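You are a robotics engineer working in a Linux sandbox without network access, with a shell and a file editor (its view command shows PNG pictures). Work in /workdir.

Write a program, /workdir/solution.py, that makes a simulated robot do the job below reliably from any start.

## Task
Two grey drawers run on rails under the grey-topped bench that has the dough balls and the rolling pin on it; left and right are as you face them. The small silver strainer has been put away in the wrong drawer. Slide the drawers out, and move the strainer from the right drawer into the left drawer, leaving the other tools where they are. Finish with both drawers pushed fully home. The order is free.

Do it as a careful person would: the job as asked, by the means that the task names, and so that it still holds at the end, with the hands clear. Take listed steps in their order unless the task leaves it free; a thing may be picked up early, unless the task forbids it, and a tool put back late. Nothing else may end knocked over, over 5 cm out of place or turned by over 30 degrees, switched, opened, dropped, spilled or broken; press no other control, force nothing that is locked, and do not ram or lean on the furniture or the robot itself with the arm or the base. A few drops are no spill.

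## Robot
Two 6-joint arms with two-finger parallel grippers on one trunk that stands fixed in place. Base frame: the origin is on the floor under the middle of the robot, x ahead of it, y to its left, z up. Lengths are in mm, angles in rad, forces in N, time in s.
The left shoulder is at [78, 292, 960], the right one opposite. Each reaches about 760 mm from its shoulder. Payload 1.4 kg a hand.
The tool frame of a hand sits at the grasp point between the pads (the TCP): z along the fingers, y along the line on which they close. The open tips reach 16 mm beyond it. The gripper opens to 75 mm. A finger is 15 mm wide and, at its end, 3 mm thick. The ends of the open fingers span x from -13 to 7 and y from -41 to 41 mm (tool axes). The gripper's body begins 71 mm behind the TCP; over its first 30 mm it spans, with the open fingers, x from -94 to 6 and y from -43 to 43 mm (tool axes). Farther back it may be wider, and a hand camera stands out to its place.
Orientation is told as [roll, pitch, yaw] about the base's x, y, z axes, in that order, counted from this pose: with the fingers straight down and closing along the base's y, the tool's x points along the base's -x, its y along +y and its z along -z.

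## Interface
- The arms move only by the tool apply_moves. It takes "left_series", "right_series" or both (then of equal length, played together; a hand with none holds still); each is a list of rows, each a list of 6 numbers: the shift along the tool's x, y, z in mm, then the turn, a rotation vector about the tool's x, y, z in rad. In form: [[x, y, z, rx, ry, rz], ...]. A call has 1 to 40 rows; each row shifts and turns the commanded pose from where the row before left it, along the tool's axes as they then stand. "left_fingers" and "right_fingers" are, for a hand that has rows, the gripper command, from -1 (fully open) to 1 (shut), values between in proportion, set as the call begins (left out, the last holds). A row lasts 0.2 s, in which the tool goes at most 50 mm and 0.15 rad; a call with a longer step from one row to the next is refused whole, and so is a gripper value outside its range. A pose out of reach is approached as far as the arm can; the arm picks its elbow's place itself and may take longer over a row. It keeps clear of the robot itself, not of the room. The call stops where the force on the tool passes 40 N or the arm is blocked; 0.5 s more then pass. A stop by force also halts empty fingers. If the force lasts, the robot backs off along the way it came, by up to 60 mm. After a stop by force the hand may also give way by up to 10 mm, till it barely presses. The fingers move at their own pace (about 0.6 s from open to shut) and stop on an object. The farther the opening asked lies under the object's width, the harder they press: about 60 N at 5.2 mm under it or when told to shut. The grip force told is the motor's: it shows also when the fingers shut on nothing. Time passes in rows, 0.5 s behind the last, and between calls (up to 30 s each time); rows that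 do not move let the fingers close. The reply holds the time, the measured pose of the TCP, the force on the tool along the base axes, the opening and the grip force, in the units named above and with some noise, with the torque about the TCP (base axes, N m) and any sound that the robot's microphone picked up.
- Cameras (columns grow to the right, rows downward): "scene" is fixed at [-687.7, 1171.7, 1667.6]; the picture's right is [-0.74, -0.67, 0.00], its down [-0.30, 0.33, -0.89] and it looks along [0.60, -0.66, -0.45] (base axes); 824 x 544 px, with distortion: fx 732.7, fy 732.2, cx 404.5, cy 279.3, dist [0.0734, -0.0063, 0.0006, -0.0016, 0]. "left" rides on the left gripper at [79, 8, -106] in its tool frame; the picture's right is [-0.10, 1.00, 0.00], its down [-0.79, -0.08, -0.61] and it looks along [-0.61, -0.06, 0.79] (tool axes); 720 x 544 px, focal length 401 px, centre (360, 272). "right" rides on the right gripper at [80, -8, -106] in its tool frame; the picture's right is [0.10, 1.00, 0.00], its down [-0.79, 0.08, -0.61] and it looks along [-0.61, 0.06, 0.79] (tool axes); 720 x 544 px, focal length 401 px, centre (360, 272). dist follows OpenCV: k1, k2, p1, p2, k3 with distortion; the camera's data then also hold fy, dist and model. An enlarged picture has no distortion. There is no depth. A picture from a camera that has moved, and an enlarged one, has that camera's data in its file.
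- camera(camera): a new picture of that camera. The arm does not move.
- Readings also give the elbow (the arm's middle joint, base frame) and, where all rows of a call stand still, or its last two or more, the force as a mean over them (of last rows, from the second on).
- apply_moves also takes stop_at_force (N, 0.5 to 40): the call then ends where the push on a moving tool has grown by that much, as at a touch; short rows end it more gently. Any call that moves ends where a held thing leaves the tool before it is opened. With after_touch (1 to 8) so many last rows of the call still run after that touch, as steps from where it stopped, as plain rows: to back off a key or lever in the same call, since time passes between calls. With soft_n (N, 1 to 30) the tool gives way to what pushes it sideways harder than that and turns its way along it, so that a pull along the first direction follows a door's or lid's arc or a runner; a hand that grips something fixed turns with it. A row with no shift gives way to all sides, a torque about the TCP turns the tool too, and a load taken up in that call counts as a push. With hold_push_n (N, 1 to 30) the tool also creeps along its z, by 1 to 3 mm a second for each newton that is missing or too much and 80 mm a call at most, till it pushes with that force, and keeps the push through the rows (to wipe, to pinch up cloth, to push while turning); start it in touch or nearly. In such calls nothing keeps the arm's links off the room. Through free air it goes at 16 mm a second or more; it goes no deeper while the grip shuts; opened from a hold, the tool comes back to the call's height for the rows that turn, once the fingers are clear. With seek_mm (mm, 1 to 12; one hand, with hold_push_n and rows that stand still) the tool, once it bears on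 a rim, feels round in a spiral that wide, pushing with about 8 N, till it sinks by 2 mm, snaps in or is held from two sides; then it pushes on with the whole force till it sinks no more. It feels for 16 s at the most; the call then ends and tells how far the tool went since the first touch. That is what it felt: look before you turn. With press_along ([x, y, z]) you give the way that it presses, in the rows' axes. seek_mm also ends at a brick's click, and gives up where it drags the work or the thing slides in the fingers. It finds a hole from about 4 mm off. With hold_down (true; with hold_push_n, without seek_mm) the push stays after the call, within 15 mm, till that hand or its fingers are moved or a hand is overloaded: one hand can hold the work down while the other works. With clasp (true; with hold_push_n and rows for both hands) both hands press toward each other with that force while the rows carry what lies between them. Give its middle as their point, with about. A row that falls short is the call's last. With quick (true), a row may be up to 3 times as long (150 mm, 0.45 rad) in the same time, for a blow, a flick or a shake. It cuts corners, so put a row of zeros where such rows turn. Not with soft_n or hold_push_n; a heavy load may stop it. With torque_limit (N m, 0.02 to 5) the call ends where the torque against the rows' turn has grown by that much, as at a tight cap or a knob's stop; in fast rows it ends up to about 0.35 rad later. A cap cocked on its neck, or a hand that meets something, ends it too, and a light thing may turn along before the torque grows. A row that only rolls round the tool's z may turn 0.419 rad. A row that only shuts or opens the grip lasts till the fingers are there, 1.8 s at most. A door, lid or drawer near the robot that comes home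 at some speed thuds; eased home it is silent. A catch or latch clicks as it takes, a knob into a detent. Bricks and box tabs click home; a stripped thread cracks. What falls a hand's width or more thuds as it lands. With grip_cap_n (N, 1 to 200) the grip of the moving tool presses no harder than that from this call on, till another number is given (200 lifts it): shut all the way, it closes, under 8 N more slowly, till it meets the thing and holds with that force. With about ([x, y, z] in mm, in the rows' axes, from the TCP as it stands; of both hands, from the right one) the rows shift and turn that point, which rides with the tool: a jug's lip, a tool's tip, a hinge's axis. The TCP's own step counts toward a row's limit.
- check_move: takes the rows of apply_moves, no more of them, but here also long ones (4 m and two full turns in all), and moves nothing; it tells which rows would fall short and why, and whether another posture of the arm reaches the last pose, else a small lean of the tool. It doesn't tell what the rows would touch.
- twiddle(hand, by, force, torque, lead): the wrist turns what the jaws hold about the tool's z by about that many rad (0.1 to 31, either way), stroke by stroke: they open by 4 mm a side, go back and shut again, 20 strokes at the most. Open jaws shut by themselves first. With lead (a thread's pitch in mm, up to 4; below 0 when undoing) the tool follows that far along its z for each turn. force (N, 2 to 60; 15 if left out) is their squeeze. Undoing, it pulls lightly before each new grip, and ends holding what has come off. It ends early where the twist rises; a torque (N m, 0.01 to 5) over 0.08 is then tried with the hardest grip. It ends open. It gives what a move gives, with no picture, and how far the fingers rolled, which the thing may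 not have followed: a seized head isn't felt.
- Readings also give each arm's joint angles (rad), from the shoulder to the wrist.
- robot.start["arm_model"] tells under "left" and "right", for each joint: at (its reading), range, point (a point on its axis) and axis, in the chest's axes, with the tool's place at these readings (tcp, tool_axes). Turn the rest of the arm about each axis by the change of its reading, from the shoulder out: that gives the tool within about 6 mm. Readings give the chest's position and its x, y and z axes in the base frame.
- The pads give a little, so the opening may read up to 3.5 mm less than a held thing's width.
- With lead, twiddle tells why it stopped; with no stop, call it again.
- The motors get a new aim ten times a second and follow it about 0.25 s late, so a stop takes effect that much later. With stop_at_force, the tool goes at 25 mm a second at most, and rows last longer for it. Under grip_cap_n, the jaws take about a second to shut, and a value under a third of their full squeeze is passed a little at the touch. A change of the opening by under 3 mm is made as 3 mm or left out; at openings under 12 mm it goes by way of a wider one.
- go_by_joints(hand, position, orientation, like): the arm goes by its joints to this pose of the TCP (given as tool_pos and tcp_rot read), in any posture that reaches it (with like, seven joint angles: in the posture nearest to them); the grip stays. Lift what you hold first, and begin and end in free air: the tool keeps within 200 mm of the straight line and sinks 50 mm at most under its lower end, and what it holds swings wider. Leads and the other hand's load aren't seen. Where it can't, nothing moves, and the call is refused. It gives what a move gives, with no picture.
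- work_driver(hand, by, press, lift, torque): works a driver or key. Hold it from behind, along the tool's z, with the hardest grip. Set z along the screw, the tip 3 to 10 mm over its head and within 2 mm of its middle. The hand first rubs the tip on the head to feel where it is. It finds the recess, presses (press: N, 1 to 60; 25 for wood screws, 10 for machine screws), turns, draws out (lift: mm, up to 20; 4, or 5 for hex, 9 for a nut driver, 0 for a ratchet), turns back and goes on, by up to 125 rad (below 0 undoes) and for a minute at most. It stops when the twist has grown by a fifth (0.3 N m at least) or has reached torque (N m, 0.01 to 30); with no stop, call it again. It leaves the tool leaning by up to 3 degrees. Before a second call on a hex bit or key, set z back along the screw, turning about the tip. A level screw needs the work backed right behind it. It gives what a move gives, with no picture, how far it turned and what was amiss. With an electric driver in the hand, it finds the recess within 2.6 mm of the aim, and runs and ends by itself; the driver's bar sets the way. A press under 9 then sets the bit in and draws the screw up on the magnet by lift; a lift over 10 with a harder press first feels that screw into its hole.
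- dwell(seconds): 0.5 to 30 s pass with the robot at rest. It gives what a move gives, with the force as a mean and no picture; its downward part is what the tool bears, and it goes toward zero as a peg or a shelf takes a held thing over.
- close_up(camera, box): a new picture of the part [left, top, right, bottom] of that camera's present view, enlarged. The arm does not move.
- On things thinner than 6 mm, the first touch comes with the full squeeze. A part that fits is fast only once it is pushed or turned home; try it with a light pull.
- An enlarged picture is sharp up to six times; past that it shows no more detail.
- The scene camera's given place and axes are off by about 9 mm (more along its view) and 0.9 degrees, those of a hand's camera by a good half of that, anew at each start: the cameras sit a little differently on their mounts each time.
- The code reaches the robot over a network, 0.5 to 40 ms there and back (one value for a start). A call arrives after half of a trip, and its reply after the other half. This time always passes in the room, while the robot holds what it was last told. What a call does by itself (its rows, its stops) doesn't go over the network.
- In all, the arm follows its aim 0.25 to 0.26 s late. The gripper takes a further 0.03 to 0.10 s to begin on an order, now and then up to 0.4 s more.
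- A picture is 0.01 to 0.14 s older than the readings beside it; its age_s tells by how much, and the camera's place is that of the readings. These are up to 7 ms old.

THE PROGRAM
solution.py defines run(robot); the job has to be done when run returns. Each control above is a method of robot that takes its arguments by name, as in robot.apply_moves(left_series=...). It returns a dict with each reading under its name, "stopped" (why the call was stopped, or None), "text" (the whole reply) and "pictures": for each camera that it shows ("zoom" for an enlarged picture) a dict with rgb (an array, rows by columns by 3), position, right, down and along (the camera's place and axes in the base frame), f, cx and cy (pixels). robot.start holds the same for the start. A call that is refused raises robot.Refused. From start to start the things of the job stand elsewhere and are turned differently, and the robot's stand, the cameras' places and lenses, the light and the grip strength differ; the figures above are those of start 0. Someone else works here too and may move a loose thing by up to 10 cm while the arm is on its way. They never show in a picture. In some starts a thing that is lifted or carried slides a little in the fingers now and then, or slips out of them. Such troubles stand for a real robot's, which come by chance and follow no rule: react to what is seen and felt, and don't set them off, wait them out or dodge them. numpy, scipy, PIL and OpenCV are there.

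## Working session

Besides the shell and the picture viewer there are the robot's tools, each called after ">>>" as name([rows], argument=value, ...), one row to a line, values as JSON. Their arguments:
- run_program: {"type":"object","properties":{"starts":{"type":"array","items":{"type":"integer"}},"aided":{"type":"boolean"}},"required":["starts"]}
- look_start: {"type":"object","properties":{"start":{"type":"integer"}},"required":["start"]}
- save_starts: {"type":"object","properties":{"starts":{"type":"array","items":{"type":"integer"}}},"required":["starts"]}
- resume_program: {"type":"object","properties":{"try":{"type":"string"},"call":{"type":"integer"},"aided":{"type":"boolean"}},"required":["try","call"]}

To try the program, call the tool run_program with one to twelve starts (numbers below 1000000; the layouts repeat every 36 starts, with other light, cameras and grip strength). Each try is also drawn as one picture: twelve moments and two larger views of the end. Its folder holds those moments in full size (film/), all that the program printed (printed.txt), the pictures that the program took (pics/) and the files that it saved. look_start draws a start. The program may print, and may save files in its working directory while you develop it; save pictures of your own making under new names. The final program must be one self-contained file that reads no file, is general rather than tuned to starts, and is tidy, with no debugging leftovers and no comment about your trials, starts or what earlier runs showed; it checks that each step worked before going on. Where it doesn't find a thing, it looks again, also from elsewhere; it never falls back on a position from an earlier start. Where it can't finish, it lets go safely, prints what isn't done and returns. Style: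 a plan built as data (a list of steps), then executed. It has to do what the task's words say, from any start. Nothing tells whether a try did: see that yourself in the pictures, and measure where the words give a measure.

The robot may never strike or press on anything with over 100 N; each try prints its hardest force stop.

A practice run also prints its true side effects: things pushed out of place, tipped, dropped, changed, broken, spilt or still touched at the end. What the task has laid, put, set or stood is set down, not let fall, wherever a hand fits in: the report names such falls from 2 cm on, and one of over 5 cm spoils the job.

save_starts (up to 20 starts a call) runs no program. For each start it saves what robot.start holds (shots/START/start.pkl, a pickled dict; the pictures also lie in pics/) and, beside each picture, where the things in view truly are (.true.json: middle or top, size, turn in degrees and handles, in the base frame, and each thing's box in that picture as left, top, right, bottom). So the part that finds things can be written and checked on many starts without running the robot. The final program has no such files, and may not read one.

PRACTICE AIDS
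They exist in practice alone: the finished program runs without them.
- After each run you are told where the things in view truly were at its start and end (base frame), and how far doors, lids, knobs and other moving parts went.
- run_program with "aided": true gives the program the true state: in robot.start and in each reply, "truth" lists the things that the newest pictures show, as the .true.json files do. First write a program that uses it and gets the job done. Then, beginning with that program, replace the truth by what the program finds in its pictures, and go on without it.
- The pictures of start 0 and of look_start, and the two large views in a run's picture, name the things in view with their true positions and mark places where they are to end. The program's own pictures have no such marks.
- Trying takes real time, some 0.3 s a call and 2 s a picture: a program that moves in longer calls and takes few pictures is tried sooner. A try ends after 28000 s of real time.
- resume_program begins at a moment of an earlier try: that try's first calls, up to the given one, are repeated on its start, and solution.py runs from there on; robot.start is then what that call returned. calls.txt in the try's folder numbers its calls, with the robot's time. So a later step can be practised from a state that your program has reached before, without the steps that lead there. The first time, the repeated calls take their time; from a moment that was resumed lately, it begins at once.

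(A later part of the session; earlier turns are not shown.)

View /workdir/pics/a.png

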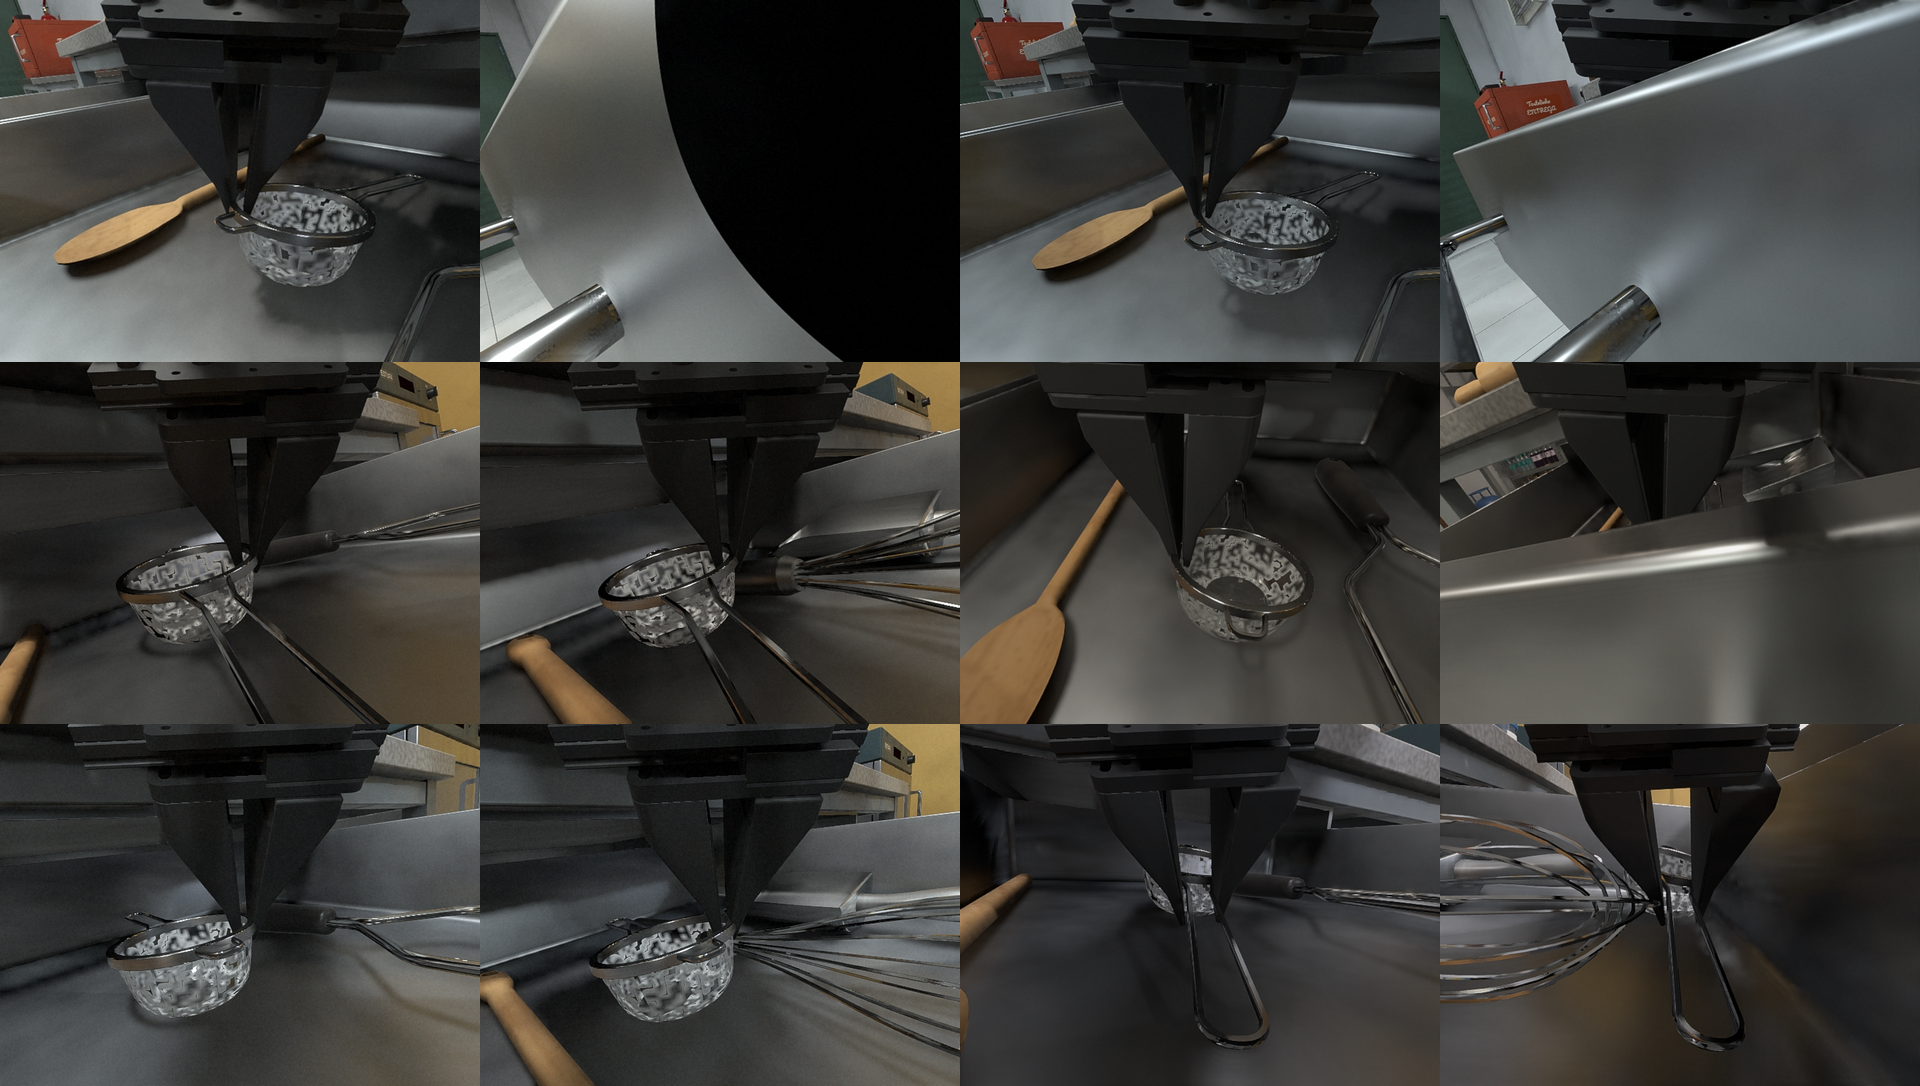

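```bash
cd /workdir/dev; cat build.sh; wc -l 0_head.py a_base.py b_view.py c_bench.py d_strainer.py e_arm.py f_plan.py g_job.py z_debug.py; cat 0_head.py a_base.py b_view.py
```

```text
cd /workdir/dev
cat $(ls 0_head.py 2>/dev/null) a_base.py b_view.py c_bench.py d_strainer.py e_arm.py f_plan.py g_job.py > clean.py
if [ "$1" = final ]; then cp clean.py ../solution.py; else cat clean.py z_debug.py > ../solution.py; fi
python3 -m pyflakes clean.py 2>/dev/null; python3 -c "exec(open('/workdir/solution.py').read())"
    8 0_head.py
   95 a_base.py
  152 b_view.py
  196 c_bench.py
  180 d_strainer.py
  128 e_arm.py
  377 f_plan.py
  347 g_job.py
   77 z_debug.py
 1560 total
"""Moves the small strainer from the bench's right drawer into its left one, and shuts both.

The job is the list of steps in PLAN, at the end of this file. The hand cameras find the bench by
its straight edges, and the strainer by its rim, mesh and wire handle. Each picture of the bench
also corrects the pose that the arm reports. Strokes, grasps and the strainer's new place are
chosen by the reach and the room that they leave, and each step is checked by touch and by sight.
"""

import itertools
import re
from collections.abc import Callable
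from contextlib import suppress
from dataclasses import dataclass, replace
from functools import cache, cached_property

import cv2
import numpy as np
from scipy.ndimage import distance_transform_edt, label, map_coordinates
from scipy.spatial.transform import Rotation

# ---------------------------------------------------------------------------------------------
# Geometry. Poses are 4 x 4 matrices; lengths are in mm.
# ---------------------------------------------------------------------------------------------

EX, EY, EZ = np.eye(3)
FINGERS_DOWN = np.diag([-1.0, 1.0, -1.0])
STRIDE, CREEP = 30.0, 8.0  # mm a row, in the open and close to things


def turn(vector):
    return Rotation.from_rotvec(vector).as_matrix()


def turn_vector(rotation):
    return Rotation.from_matrix(rotation).as_rotvec()


def about(axis, degrees):
    return turn(axis * np.radians(degrees))


def pose(rotation=np.eye(3), position=(0, 0, 0)):
    result = np.eye(4)
    result[:3, :3], result[:3, 3] = rotation, position
    return result


def poses_of(rotations, positions):
    """Many poses, from rotations and positions whose shapes broadcast."""
    shape = np.broadcast_shapes(rotations.shape[:-2], positions.shape[:-1])
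    result = np.tile(np.eye(4), (*shape, 1, 1))
    result[..., :3, :3], result[..., :3, 3] = rotations, positions
    return result


def shifted(poses, shift):
    result = np.array(poses, float)
    result[..., :3, 3] += shift
    return result


def backed(poses, distance):
    """The tool poses drawn back along the fingers."""
    return shifted(poses, -distance * poses[..., :3, 2])


def place(poses, points):
    """Points given in the frame of one or many poses, in the frame of the poses' parent."""
    return points @ np.swapaxes(poses[..., :3, :3], -1, -2) + poses[..., None, :3, 3]


def unit(vectors):
    return vectors / np.maximum(np.linalg.norm(vectors, axis=-1, keepdims=True), 1e-9)


def grid(*axes):
    return np.stack(np.meshgrid(*axes, indexing="ij"), -1).reshape(-1, len(axes)).astype(float)


def span(reach, step):
    return step * np.arange(-round(reach / step), round(reach / step) + 1)


def between(start, end, step):
    """Evenly spaced poses after start, up to and including end."""
    shift = end[:3, 3] - start[:3, 3]
    twist = turn_vector(start[:3, :3].T @ end[:3, :3])
    count = int(np.ceil(max(np.linalg.norm(shift) / step, np.linalg.norm(twist) / 0.1, 1)))
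    return [pose(start[:3, :3] @ turn(twist * share), start[:3, 3] + shift * share)
            for share in np.arange(1, count + 1) / count]


def through(corners, step):
    """Evenly spaced poses from the first corner through all the others."""
    return [corners[0]] + [one for start, end in zip(corners, corners[1:])
                           if not np.allclose(start, end) for one in between(start, end, step)]


def fit_step(rates, misses, weights, doubt, gone=0.0):
    """The least-squares step that undoes the misses, each unknown being held to its guess."""
    weighted = rates * weights[:, None]
    return -np.linalg.solve(weighted.T @ weighted + np.diag(doubt ** -2.0),
                            weighted.T @ (misses * weights) + gone / doubt ** 2)

# ---------------------------------------------------------------------------------------------
# Pictures of the hand cameras
# ---------------------------------------------------------------------------------------------

# The two edges of a finger that stand out in its camera's picture, in the tool frame, with y
# counted from the finger's pad.
FINGER_OUTER = np.array([(7, 1.5, 15), (7, 3.8, 4), (7, 5.5, -8), (7, 9.8, -20), (7, 15, -32),
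                         (7, 20, -44)])
FINGER_INNER = np.array([(-4, 0, 15), (-13, 0, 6), (-20, 0, -3), (-24.5, 0, -12), (-30, 0, -21),
                         (-36, 0, -30)])


def sample(image, pixels):
    """The image's values at these pixels, interpolated; zero outside it."""
    return map_coordinates(image, [pixels[..., 1], pixels[..., 0]], order=1, prefilter=False)


def blurred(image, width):
    return cv2.GaussianBlur(image, (0, 0), width)


def samples_along(line, count):
    """Points on every piece of a polyline, and the direction of the line at each."""
    share = (np.arange(count)[:, None, None] + 0.5) / count
    steps = np.diff(line, axis=0)
    return (line[:-1] + share * steps).reshape(-1, 3), np.tile(unit(steps), (count, 1))


@dataclass(eq=False)
class View:
    """A picture, with the tool's pose and opening as read, the camera's pose on the tool, and
    the camera's pose in the frame in which things are sought."""
    grey: np.ndarray
    focal: float
    centre: np.ndarray
    tool: np.ndarray
    opening: float
    mount: np.ndarray
    camera: np.ndarray

    def shrunk(self, factor):
        scale = 1 / factor
        grey = cv2.resize(self.grey, None, fx=scale, fy=scale, interpolation=cv2.INTER_AREA)
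        return replace(self, grey=grey, focal=self.focal * scale,
                       centre=(self.centre + 0.5) * scale - 0.5)

    def pixels(self, camera, points):
        """Where points show, the camera's pose being given in their frame."""
        seen = (points - camera[:3, 3]) @ camera[:3, :3]
        return self.centre + self.focal * seen[..., :2] / np.maximum(seen[..., 2:], 1.0)

    def rays(self, pixels):
        flat = (pixels - self.centre) / self.focal
        return unit(np.concatenate([flat, np.ones_like(flat[..., :1])], -1))

    @cached_property
    def slope(self):
        light = np.log(blurred(self.grey, 1.0) + 8)
        return [cv2.Sobel(light, -1, 1 - k, k) / 8 for k in (0, 1)]

    def finger_edge(self, edge, side):
        return (edge + self.opening / 2 * EY) * (1, side, 1)

    @cached_property
    def clear(self):
        """One where the gripper does not hide the room, else zero."""
        mask = np.ones(self.grey.shape, np.uint8)
        finger = np.r_[FINGER_OUTER, FINGER_INNER, [(7, 27, -58), (-60, 0, -58)]]
        parts = [self.finger_edge(finger, side) for side in (1, -1)]
        for part in parts + [grid((-40, 10), (-66, 66), (-56, -80))]:
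            outline = cv2.convexHull(self.pixels(self.mount, part).astype(np.int32))
            cv2.fillConvexPoly(mask, outline, 0)
        margin = np.ones([2 * round(self.focal / 80) + 1] * 2)
        return cv2.erode(mask, margin, borderValue=0).astype(np.float32)

    def finger_match(self, errors):
        """How well the fingers' outline shows if the camera sits off its place by each error."""
        edges = [(FINGER_OUTER, 1)] + [(FINGER_INNER, -1)] * (self.opening > 24)
        total = 0
        for (edge, outward), side in itertools.product(edges, (1, -1)):
            points, along = samples_along(self.finger_edge(edge, side), 5)
            way = unit(self.pixels(self.mount, points + along) - self.pixels(self.mount, points))
            pixels = self.pixels(self.mount, points - errors[:, None])
            gx, gy = [sample(slope, pixels) for slope in self.slope]
            brightening = outward * side * (gx * way[:, 1] - gy * way[:, 0])
            total = total + np.tanh(brightening / 0.08).sum(-1)
        return total

    def detail(self, blur):
        """The strength of fine detail, and its direction as a vector at twice its angle."""
        gx, gy = self.slope
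        xx, xy, yy = [blurred(part, blur) for part in (gx * gx, gx * gy, gy * gy)]
        return xx + yy, yy - xx, -2 * xy

    @cached_property
    def noise(self):
        return max(np.quantile(self.detail(1.0)[0][self.clear > 0], 0.3), 2e-5)

    @cached_property
    def grain(self):
        strength, *direction = self.detail(1.0)
        return [part / (strength + 5 * self.noise) * self.clear for part in direction]

    @cached_property
    def speckle(self):
        """Toward one where the picture has fine detail that runs in all directions."""
        strength, *direction = self.detail(3.0)
        mixed = strength - np.hypot(*direction)
        return mixed / (0.25 * strength + 0.75 * mixed + 5 * self.noise) * self.clear

    @cached_property
    def busy(self):
        """One on and near the sharp edges of things, zero on plain surfaces."""
        sharp = blurred(sum((slope - blurred(slope, 2.0)) ** 2 for slope in self.slope), 1.0)
        edges = sharp > max(6 * np.quantile(sharp[self.clear > 0], 0.3), 0.012 ** 2)
        return cv2.morphologyEx(edges.astype(np.float32), cv2.MORPH_CLOSE, np.ones((9, 9)))

    def line_match(self, points, ways):
        """From -1 to 1, how clearly a line runs through each point in the given direction."""
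        pixels = self.pixels(self.camera, points)
        dx, dy = np.moveaxis(unit(self.pixels(self.camera, points + ways) - pixels), -1, 0)
        cosine, sine = self.grain
        return sample(cosine, pixels) * (dx * dx - dy * dy) + sample(sine, pixels) * 2 * dx * dy

    @cached_property
    def lines(self):
        """The straight lines of the room in the picture, as pairs of end pixels."""
        even = (255 * (self.grey / 255) ** 0.6).astype(np.uint8)
        found = cv2.createLineSegmentDetector(cv2.LSD_REFINE_STD, quant=1.2).detect(even)[0]
        ends = np.zeros((0, 2, 2)) if found is None else found.reshape(-1, 2, 2).astype(float)
        inner = ends[:, :1] + np.linspace(0.1, 0.9, 5)[:, None] * np.diff(ends, axis=1)
        long = np.linalg.norm(ends[:, 1] - ends[:, 0], axis=-1) > 14
        return ends[long & (sample(self.clear, inner).mean(-1) > 0.5)]


def view_of(picture, tool, opening, mount_error):
    """The view of a picture, in which things are sought in the tool frame."""
    axes = Rotation.from_matrix(np.c_[picture["right"], picture["down"], picture["along"]])
    mount = shifted(np.linalg.inv(tool) @ pose(axes.as_matrix(), picture["position"]), mount_error)
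    grey = cv2.cvtColor(picture["rgb"], cv2.COLOR_RGB2GRAY).astype(np.float32)
    centre = np.array([picture["cx"], picture["cy"]])
    return View(grey, picture["f"], centre, tool, opening, mount, camera=mount)


def mount_error(views):
    """How far the camera sits from the place that the views assume, told by the fingers."""
    best = np.zeros(3)
    for reach, step in ((13.5, 1.5), (1.6, 0.4)):
        errors = best + grid(*[span(reach, step)] * 3)
        best = errors[np.argmax(sum(view.finger_match(errors) for view in views))]
    return best
```

```bash
cd /workdir/dev; cat g_job.py
```

```text
# ---------------------------------------------------------------------------------------------
# The job
# ---------------------------------------------------------------------------------------------

# Where a camera stands and what it aims at, in a drawer's frame, to see all that lies in it.
STANDS = [((0, 0, 1080), (200, 0, FLOOR_Z)), ((20, 110, 1060), (170, 30, FLOOR_Z)),
          ((130, 0, 1080), (260, 0, FLOOR_Z)), ((20, -110, 1060), (170, -30, FLOOR_Z))]
MORE_STANDS = [((90, 130, 1020), (290, -40, FLOOR_Z)), ((70, 0, 1020), (330, 0, FLOOR_Z)),
               ((90, -130, 1020), (290, 40, FLOOR_Z))]

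# How high the strainer's rim may lie: upright, face down, or on something.
RIM_HEIGHTS = FLOOR_Z + np.array([34, 4, 19, 48, 62, 76, 90])


def holds_bar(opening):
    return abs(opening - 2 * BAR_RADIUS) < 5


def bench_from(sightings):
    """The bench's pose in the base frame, if two sightings from well apart agree on it."""
    for (_, *first), (_, *second) in itertools.combinations(sightings, 2):
        read, true = [second[k][:3, 3] - first[k][:3, 3] for k in (0, 1)]
        rotation = turn(np.arctan2(np.cross(true, read)[2], true[:2] @ read[:2]) * EZ)
        slant = turn_vector(first[0][:3, :3].T @ rotation @ first[1][:3, :3])
        agreed = np.linalg.norm(rotation @ true - read) < 22 and np.linalg.norm(slant) < 0.25
        if agreed and np.linalg.norm(read) > 150:
            middle = first[0][:3, 3] + read / 2 - rotation @ (first[1][:3, 3] + true / 2)
            return pose(rotation, middle * (1, 1, 0))
    return None


class Job:
    """What the robot knows of the drawers, and the things that it can do with them."""

    def __init__(self, robot):
        self.arms = [Arm(robot, hand) for hand in SIDE]
        self.slides, self.doubt = dict(SHUT), dict(SHUT)
        self.active = None  # the arm that is not parked
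        self.laid = False  # whether the strainer was last set down in the left drawer as planned
        self.transfers = self.halts = 0  # how often it was reached for, and set down on the way

    def look(self, arm):
        """Takes a picture, and corrects by it where the hand and the drawers are thought to be.
        Returns its view in the bench frame, or None if it doesn't show enough of the bench."""
        view = arm.take_view()
        tool_turn = square_up(view, (arm.pose @ view.mount)[:3, :3], 10) @ view.mount[:3, :3].T
        likeliest = np.linalg.inv(arm.bench) @ shifted(view.tool, -np.mean(arm.offsets, 0))
        guess = pose(tool_turn, likeliest[:3, 3]) @ view.mount
        doubt = {name: self.doubt[name] + 6 for name in SIDE}
        near, far = [fit_edges(view, guess, self.slides, doubt, reach) for reach in (10, 20)]
        fix = far if far.good * far.share > near.good * (near.share + 0.04) else near
        if not fix.good:
            return None
        arm.learn(view.tool, fix.camera @ np.linalg.inv(view.mount))
        arm.offsets.append(arm.offset)
        for name in SIDE:
            if fix.met[name] >= 25:
                trust = 1.0 if self.doubt[name] > 5 else 0.4
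                self.slides[name] += trust * (fix.slides[name] - self.slides[name])
                self.doubt[name] = 0.0
        return replace(view, camera=fix.camera)

    def look_from(self, arm, stand):
        """Looks from this tool pose and, if the bench doesn't show there, from higher up."""
        self.travel(arm, stand)
        if self.look(arm):
            return True
        higher = shifted(stand, (-20, 0, 50))
        if hand_risk(arm, higher[None], arm.read("opening"), self.slides)[0] > 1:
            return False
        arm.go([higher])
        view = self.look(arm)
        arm.go([stand])
        return view is not None

    def travel(self, arm, goal):
        if self.active is not arm:
            self.park()
        self.active = arm
        arm.take_aim()
        arm.go(plan_travel(arm, goal, self.slides))

    def park(self):
        """Takes the hand that was last at work out of the way."""
        if self.active:
            self.travel(self.active, self.active.as_true(park_reading(self.active.hand)))
        self.active = None

    def note_mishap(self):
        """Has the next plans avoid the hand's present pose, and the next looks doubt the slides."""
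        if self.active:
            self.active.mishaps.append(self.active.pose)
        self.doubt = {name: max(doubt, 10.0) for name, doubt in self.doubt.items()}

    def find_drawers(self):
        """Learns where the cameras sit on the hands, and seeks the bench from several places."""
        for arm in self.arms:
            arm.take_aim()
            raised = shifted(arm.reading, max(980 - arm.reading[2, 3], 0) * EZ)
            arm.go_as_read([raised, home_reading(arm.hand)])
            views = []
            for opening in (0, OPEN):
                arm.set_fingers(opening)
                views.append(arm.take_view())
            arm.mount_error = arm.mount_error + mount_error(views)
        sightings, bench = [], None
        for stand, arm in itertools.product([(0, 250), (35, 200), (-35, 200), (0, 450)], self.arms):
            if bench is None:
                arm.go_as_read([home_reading(arm.hand, *stand)])
                view = arm.take_view()
                fix = find_bench(view)
                if fix.share > 0.68 and min(fix.met["left"], fix.met["right"]) >= 20:
                    sightings.append((arm, view.tool, fix.camera @ np.linalg.inv(view.mount)))
                    bench = bench_from(sightings)
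        if bench is None:
            raise Trouble("the two drawers were not seen")
        for arm in self.arms:
            arm.bench, arm.bench_turn = bench, bench[:3, :3]
            arm.go_as_read([park_reading(arm.hand)])
        for arm, reading, true in sightings:
            arm.learn(reading, true)

    def stroke(self, name, arm, grip, end):
        """Takes a drawer by its handle and slides it toward an end. Tells whether it was felt to
        come to a stop."""
        arm.set_fingers(BAR_OPENING)
        if not self.look_from(arm, backed(bar_grip(name, self.slides, grip), BAR_APPROACH)):
            raise Trouble(f"the {name} drawer's handle was not seen")
        on_bar, gripped = bar_grip(name, self.slides, grip), False
        try:
            arm.follow([backed(on_bar, 40), on_bar])
            gripped = holds_bar(arm.set_fingers(0, grip_cap_n=200))
            if not gripped:
                raise Trouble(f"the {name} drawer's handle was missed")
            way = -EX if end > max(self.slides[name], 0) else EX
            stopped = arm.drag(way, abs(end - self.slides[name]), to_stop=end == 0)
        finally:
            if gripped:
                self.slides[name] = float(np.clip(-arm.pose[0, 3], 0, TRAVEL))
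                self.doubt[name] = 3.0 if holds_bar(arm.read("opening")) else 50.0
            arm.set_fingers(24)
            unbent = pose(on_bar[:3, :3], arm.pose[:3, 3])
            arm.go([unbent, backed(unbent, BAR_APPROACH)], CREEP)
        self.look(arm)
        return stopped

    def slide(self, name, goal):
        """Slides a drawer toward a goal, stroke by stroke. Tells whether it was felt to stop."""
        for _ in range(4):
            plan = plan_stroke(self.arms, name, goal, self.slides)
            if plan is None:
                return False
            if self.stroke(name, *plan):
                return True
        return False

    def slide_out(self, name):
        self.slide(name, TRAVEL)
        if self.slides[name] < 200:
            raise Trouble(f"the {name} drawer came out only {self.slides[name]:.0f} mm")

    def push_home(self, name):
        if not self.slide(name, 0.0) or self.slides[name] > 7:
            raise Trouble(f"the {name} drawer is not surely home")

    def view_drawer(self, name, stands):
        """Looks into a drawer from these stands, with the hand that reaches them best."""
        origin = drawer_origin(name, self.slides)
        plans = {arm: [plan_view(arm, origin + eye, origin + target, self.slides)
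                       for eye, target in stands] for arm in self.arms}
        costs = {arm: sum(cost for cost, _ in plans[arm]) + 0.1 * (arm.hand != name)
                 for arm in self.arms}
        arm = min(costs, key=costs.get)
        views = []
        for _, goal in plans[arm]:
            self.travel(arm, goal)
            if arm.read("opening") < OPEN - 2:
                arm.set_fingers(OPEN)
            views.append(self.look(arm))
        return [view for view in views if view]

    def survey(self, name):
        views = self.view_drawer(name, STANDS)
        if len(views) < 3:
            views += self.view_drawer(name, MORE_STANDS)
        if len(views) < 3:
            raise Trouble(f"the {name} drawer was not seen well")
        return views

    def spot_strainer(self, views, heights):
        """The strainer's pose, if the drawers' views show it with its rim near these heights."""
        depths = np.arange(INSIDE_FRONT + 20, INSIDE_BACK - 30, 3)
        places = grid(depths, span(INSIDE_HALF + 10, 3), (0,))
        found = []
        for name, height in itertools.product(views, heights):
            origin = drawer_origin(name, self.slides) + height * EZ
            strainer = find_strainer(views[name], places + origin)
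            found.append((certainty(views[name], strainer, self.slides), strainer))
        best, strainer = max(found, key=lambda option: option[0])
        return strainer if best > 0.52 else None

    def search_strainer(self, views):
        """The strainer's pose in either drawer, however it lies. Adds views where it needs them."""
        for more_stands in (False, True):
            for name in SIDE if more_stands else ():
                views[name] += self.view_drawer(name, MORE_STANDS)
            for heights in (RIM_HEIGHTS[:2], RIM_HEIGHTS):
                strainer = self.spot_strainer(views, heights)
                if strainer is not None:
                    return strainer
        raise Trouble("the strainer was not seen")

    def is_put_away(self, strainer):
        """Whether the strainer lies low inside the left drawer. If it fell there or lies on top of
        something, it is taken up and set down again, unless that has been tried time and again."""
        enough = self.transfers > 4
        if strainer is None or not (self.laid or enough):
            return False
        centres = place(strainer, STRAINER_SPHERES[:, :3]) - drawer_origin("left", self.slides)
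        top = (centres[:, 2] + STRAINER_SPHERES[:, 3]).max()
        return (centres[:, 0].min() > INSIDE_FRONT - 8
                and np.abs(centres[:, 1]).max() < INSIDE_HALF + 8
                and top < (FRONT_TOP_Z - 4 if enough else RIM_Z - 6))

    def move_strainer(self):
        """Takes the strainer on, till it is seen to lie well in the left drawer."""
        for _ in range(6):
            views = {"left": self.survey("left")}
            if self.laid and self.is_put_away(self.spot_strainer(views, RIM_HEIGHTS[:2])):
                return
            views["right"] = self.survey("right")
            strainer = self.search_strainer(views)
            if self.is_put_away(strainer):
                return
            clutter = [Clutter(views[name], name, self.slides, strainer) for name in SIDE]
            if min(len(things.floor_seen) for things in clutter) < 200:
                raise Trouble("too little was seen of the drawers' floors")
            may_halt = self.halts < 2 and strainer[1, 3] < 0
            transfer = plan_next_transfer(self.arms, strainer, self.slides, clutter, may_halt)
            self.take_over(strainer, transfer)
        raise Trouble("the strainer doesn't lie well")

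    def take_over(self, strainer, transfer):
        """Picks the strainer up and sets it down. What the readings mean over its new place is
        learnt first, since the strainer will block the camera's view there."""
        arm, grasp = transfer.arm, transfer.grasp
        way_out, way_in = transfer.way_out, transfer.way_in
        self.look_from(arm, way_in[-1])
        over_place = arm.reading, arm.pose
        self.look_from(arm, way_out[-1])
        arm.set_fingers(grasp.opening)
        retreat = way_out[2:]
        try:
            arm.follow([way_out[2]])
            if not self.sight_strainer(arm, strainer, grasp, 22):
                raise Trouble("the strainer is no longer where it was seen")
            retreat, self.laid = way_out[1:], False
            self.transfers += 1
            arm.follow([way_out[1]])
            self.sight_strainer(arm, strainer, grasp, 14)
            arm.follow([way_out[1], shifted(way_out[0], -grasp.sink * EZ)])
            if not grasp.holds(arm.set_fingers(0, grip_cap_n=40)):
                raise Trouble("the strainer was missed")
            arm.take_aim()
            low = shifted(way_in[0], (arm.pose[2, 3] - way_out[0][2, 3]) * EZ)
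            retreat = []
            self.carry(arm, grasp, way_out, [*transfer.carry, *way_in[-2:0:-1], low], over_place)
            retreat, self.laid = way_in[1:], transfer.landing[1, 3] > 0
            self.halts += not self.laid
        except Trouble:
            arm.mishaps.append(way_out[0])
            raise
        finally:
            arm.take_aim()
            arm.set_fingers(grasp.release)
            straight_up = shifted(arm.pose, max(way_out[-1][2, 3] - arm.pose[2, 3], 1) * EZ)
            arm.follow(retreat or [straight_up], 20)

    def sight_strainer(self, arm, strainer, grasp, leeway):
        """Tells whether the strainer shows from close by, within so many mm of where it should.
        If so, corrects by it where the hand is thought to be."""
        view = arm.take_view()
        view = replace(view, camera=arm.pose @ view.mount).shrunk(2)
        seen = refind_strainer(view, strainer)
        shift = ((strainer - seen) @ grasp.tool)[:3, 3]
        twist = turn_vector(seen[:3, :3] @ strainer[:3, :3].T)[2]
        in_place = np.linalg.norm(shift) < leeway and abs(twist) < 0.17
        if not in_place or certainty([view], seen, self.slides) < 0.4:
            return False
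        arm.learn(view.tool, shifted(arm.pose, shift))
        return True

    def carry(self, arm, grasp, way_out, way_on, over_place):
        """Takes the held strainer through these poses, or else back to where it lay."""
        passed = [way_out[0]]
        try:
            for corner in [*way_out[1:], *way_on]:
                if corner is way_on[0]:
                    arm.learn(*over_place)
                in_drawer = min(corner[2, 3], passed[-1][2, 3]) < way_out[-1][2, 3] - 30
                arm.follow([corner], 12 if in_drawer else STRIDE)
                if not grasp.holds(arm.read("opening")):
                    raise Trouble("the strainer slipped out")
                passed.append(corner)
        except Trouble:
            if grasp.holds(arm.set_fingers(0)):
                arm.follow(passed[::-1])
            raise


@dataclass
class Step:
    """What is to be done, the job's method that does it and checks it, and how often to try."""
    what: str
    action: Callable
    arguments: tuple = ()
    tries: int = 4


PLAN = [
    Step("find the two drawers", Job.find_drawers, tries=2),
    Step("slide the right drawer out", Job.slide_out, ("right",)),
    Step("slide the left drawer out", Job.slide_out, ("left",)),
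    Step("move the strainer into the left drawer", Job.move_strainer, tries=8),
    Step("push the left drawer home", Job.push_home, ("left",)),
    Step("push the right drawer home", Job.push_home, ("right",)),
    Step("take the hands clear", Job.park),
]


def run(robot):
    job = Job(robot)
    for number, step in enumerate(PLAN):
        for _ in range(step.tries):
            try:
                step.action(job, *step.arguments)
                break
            except (Trouble, robot.Refused) as trouble:
                print(f"Trying to {step.what}: {trouble}")
                job.note_mishap()
        else:
            with suppress(Trouble, robot.Refused):
                job.park()
            print("Not done: " + "; ".join(rest.what for rest in PLAN[number:]))
            return
    print("The strainer lies in the left drawer, and both drawers are home.")
```

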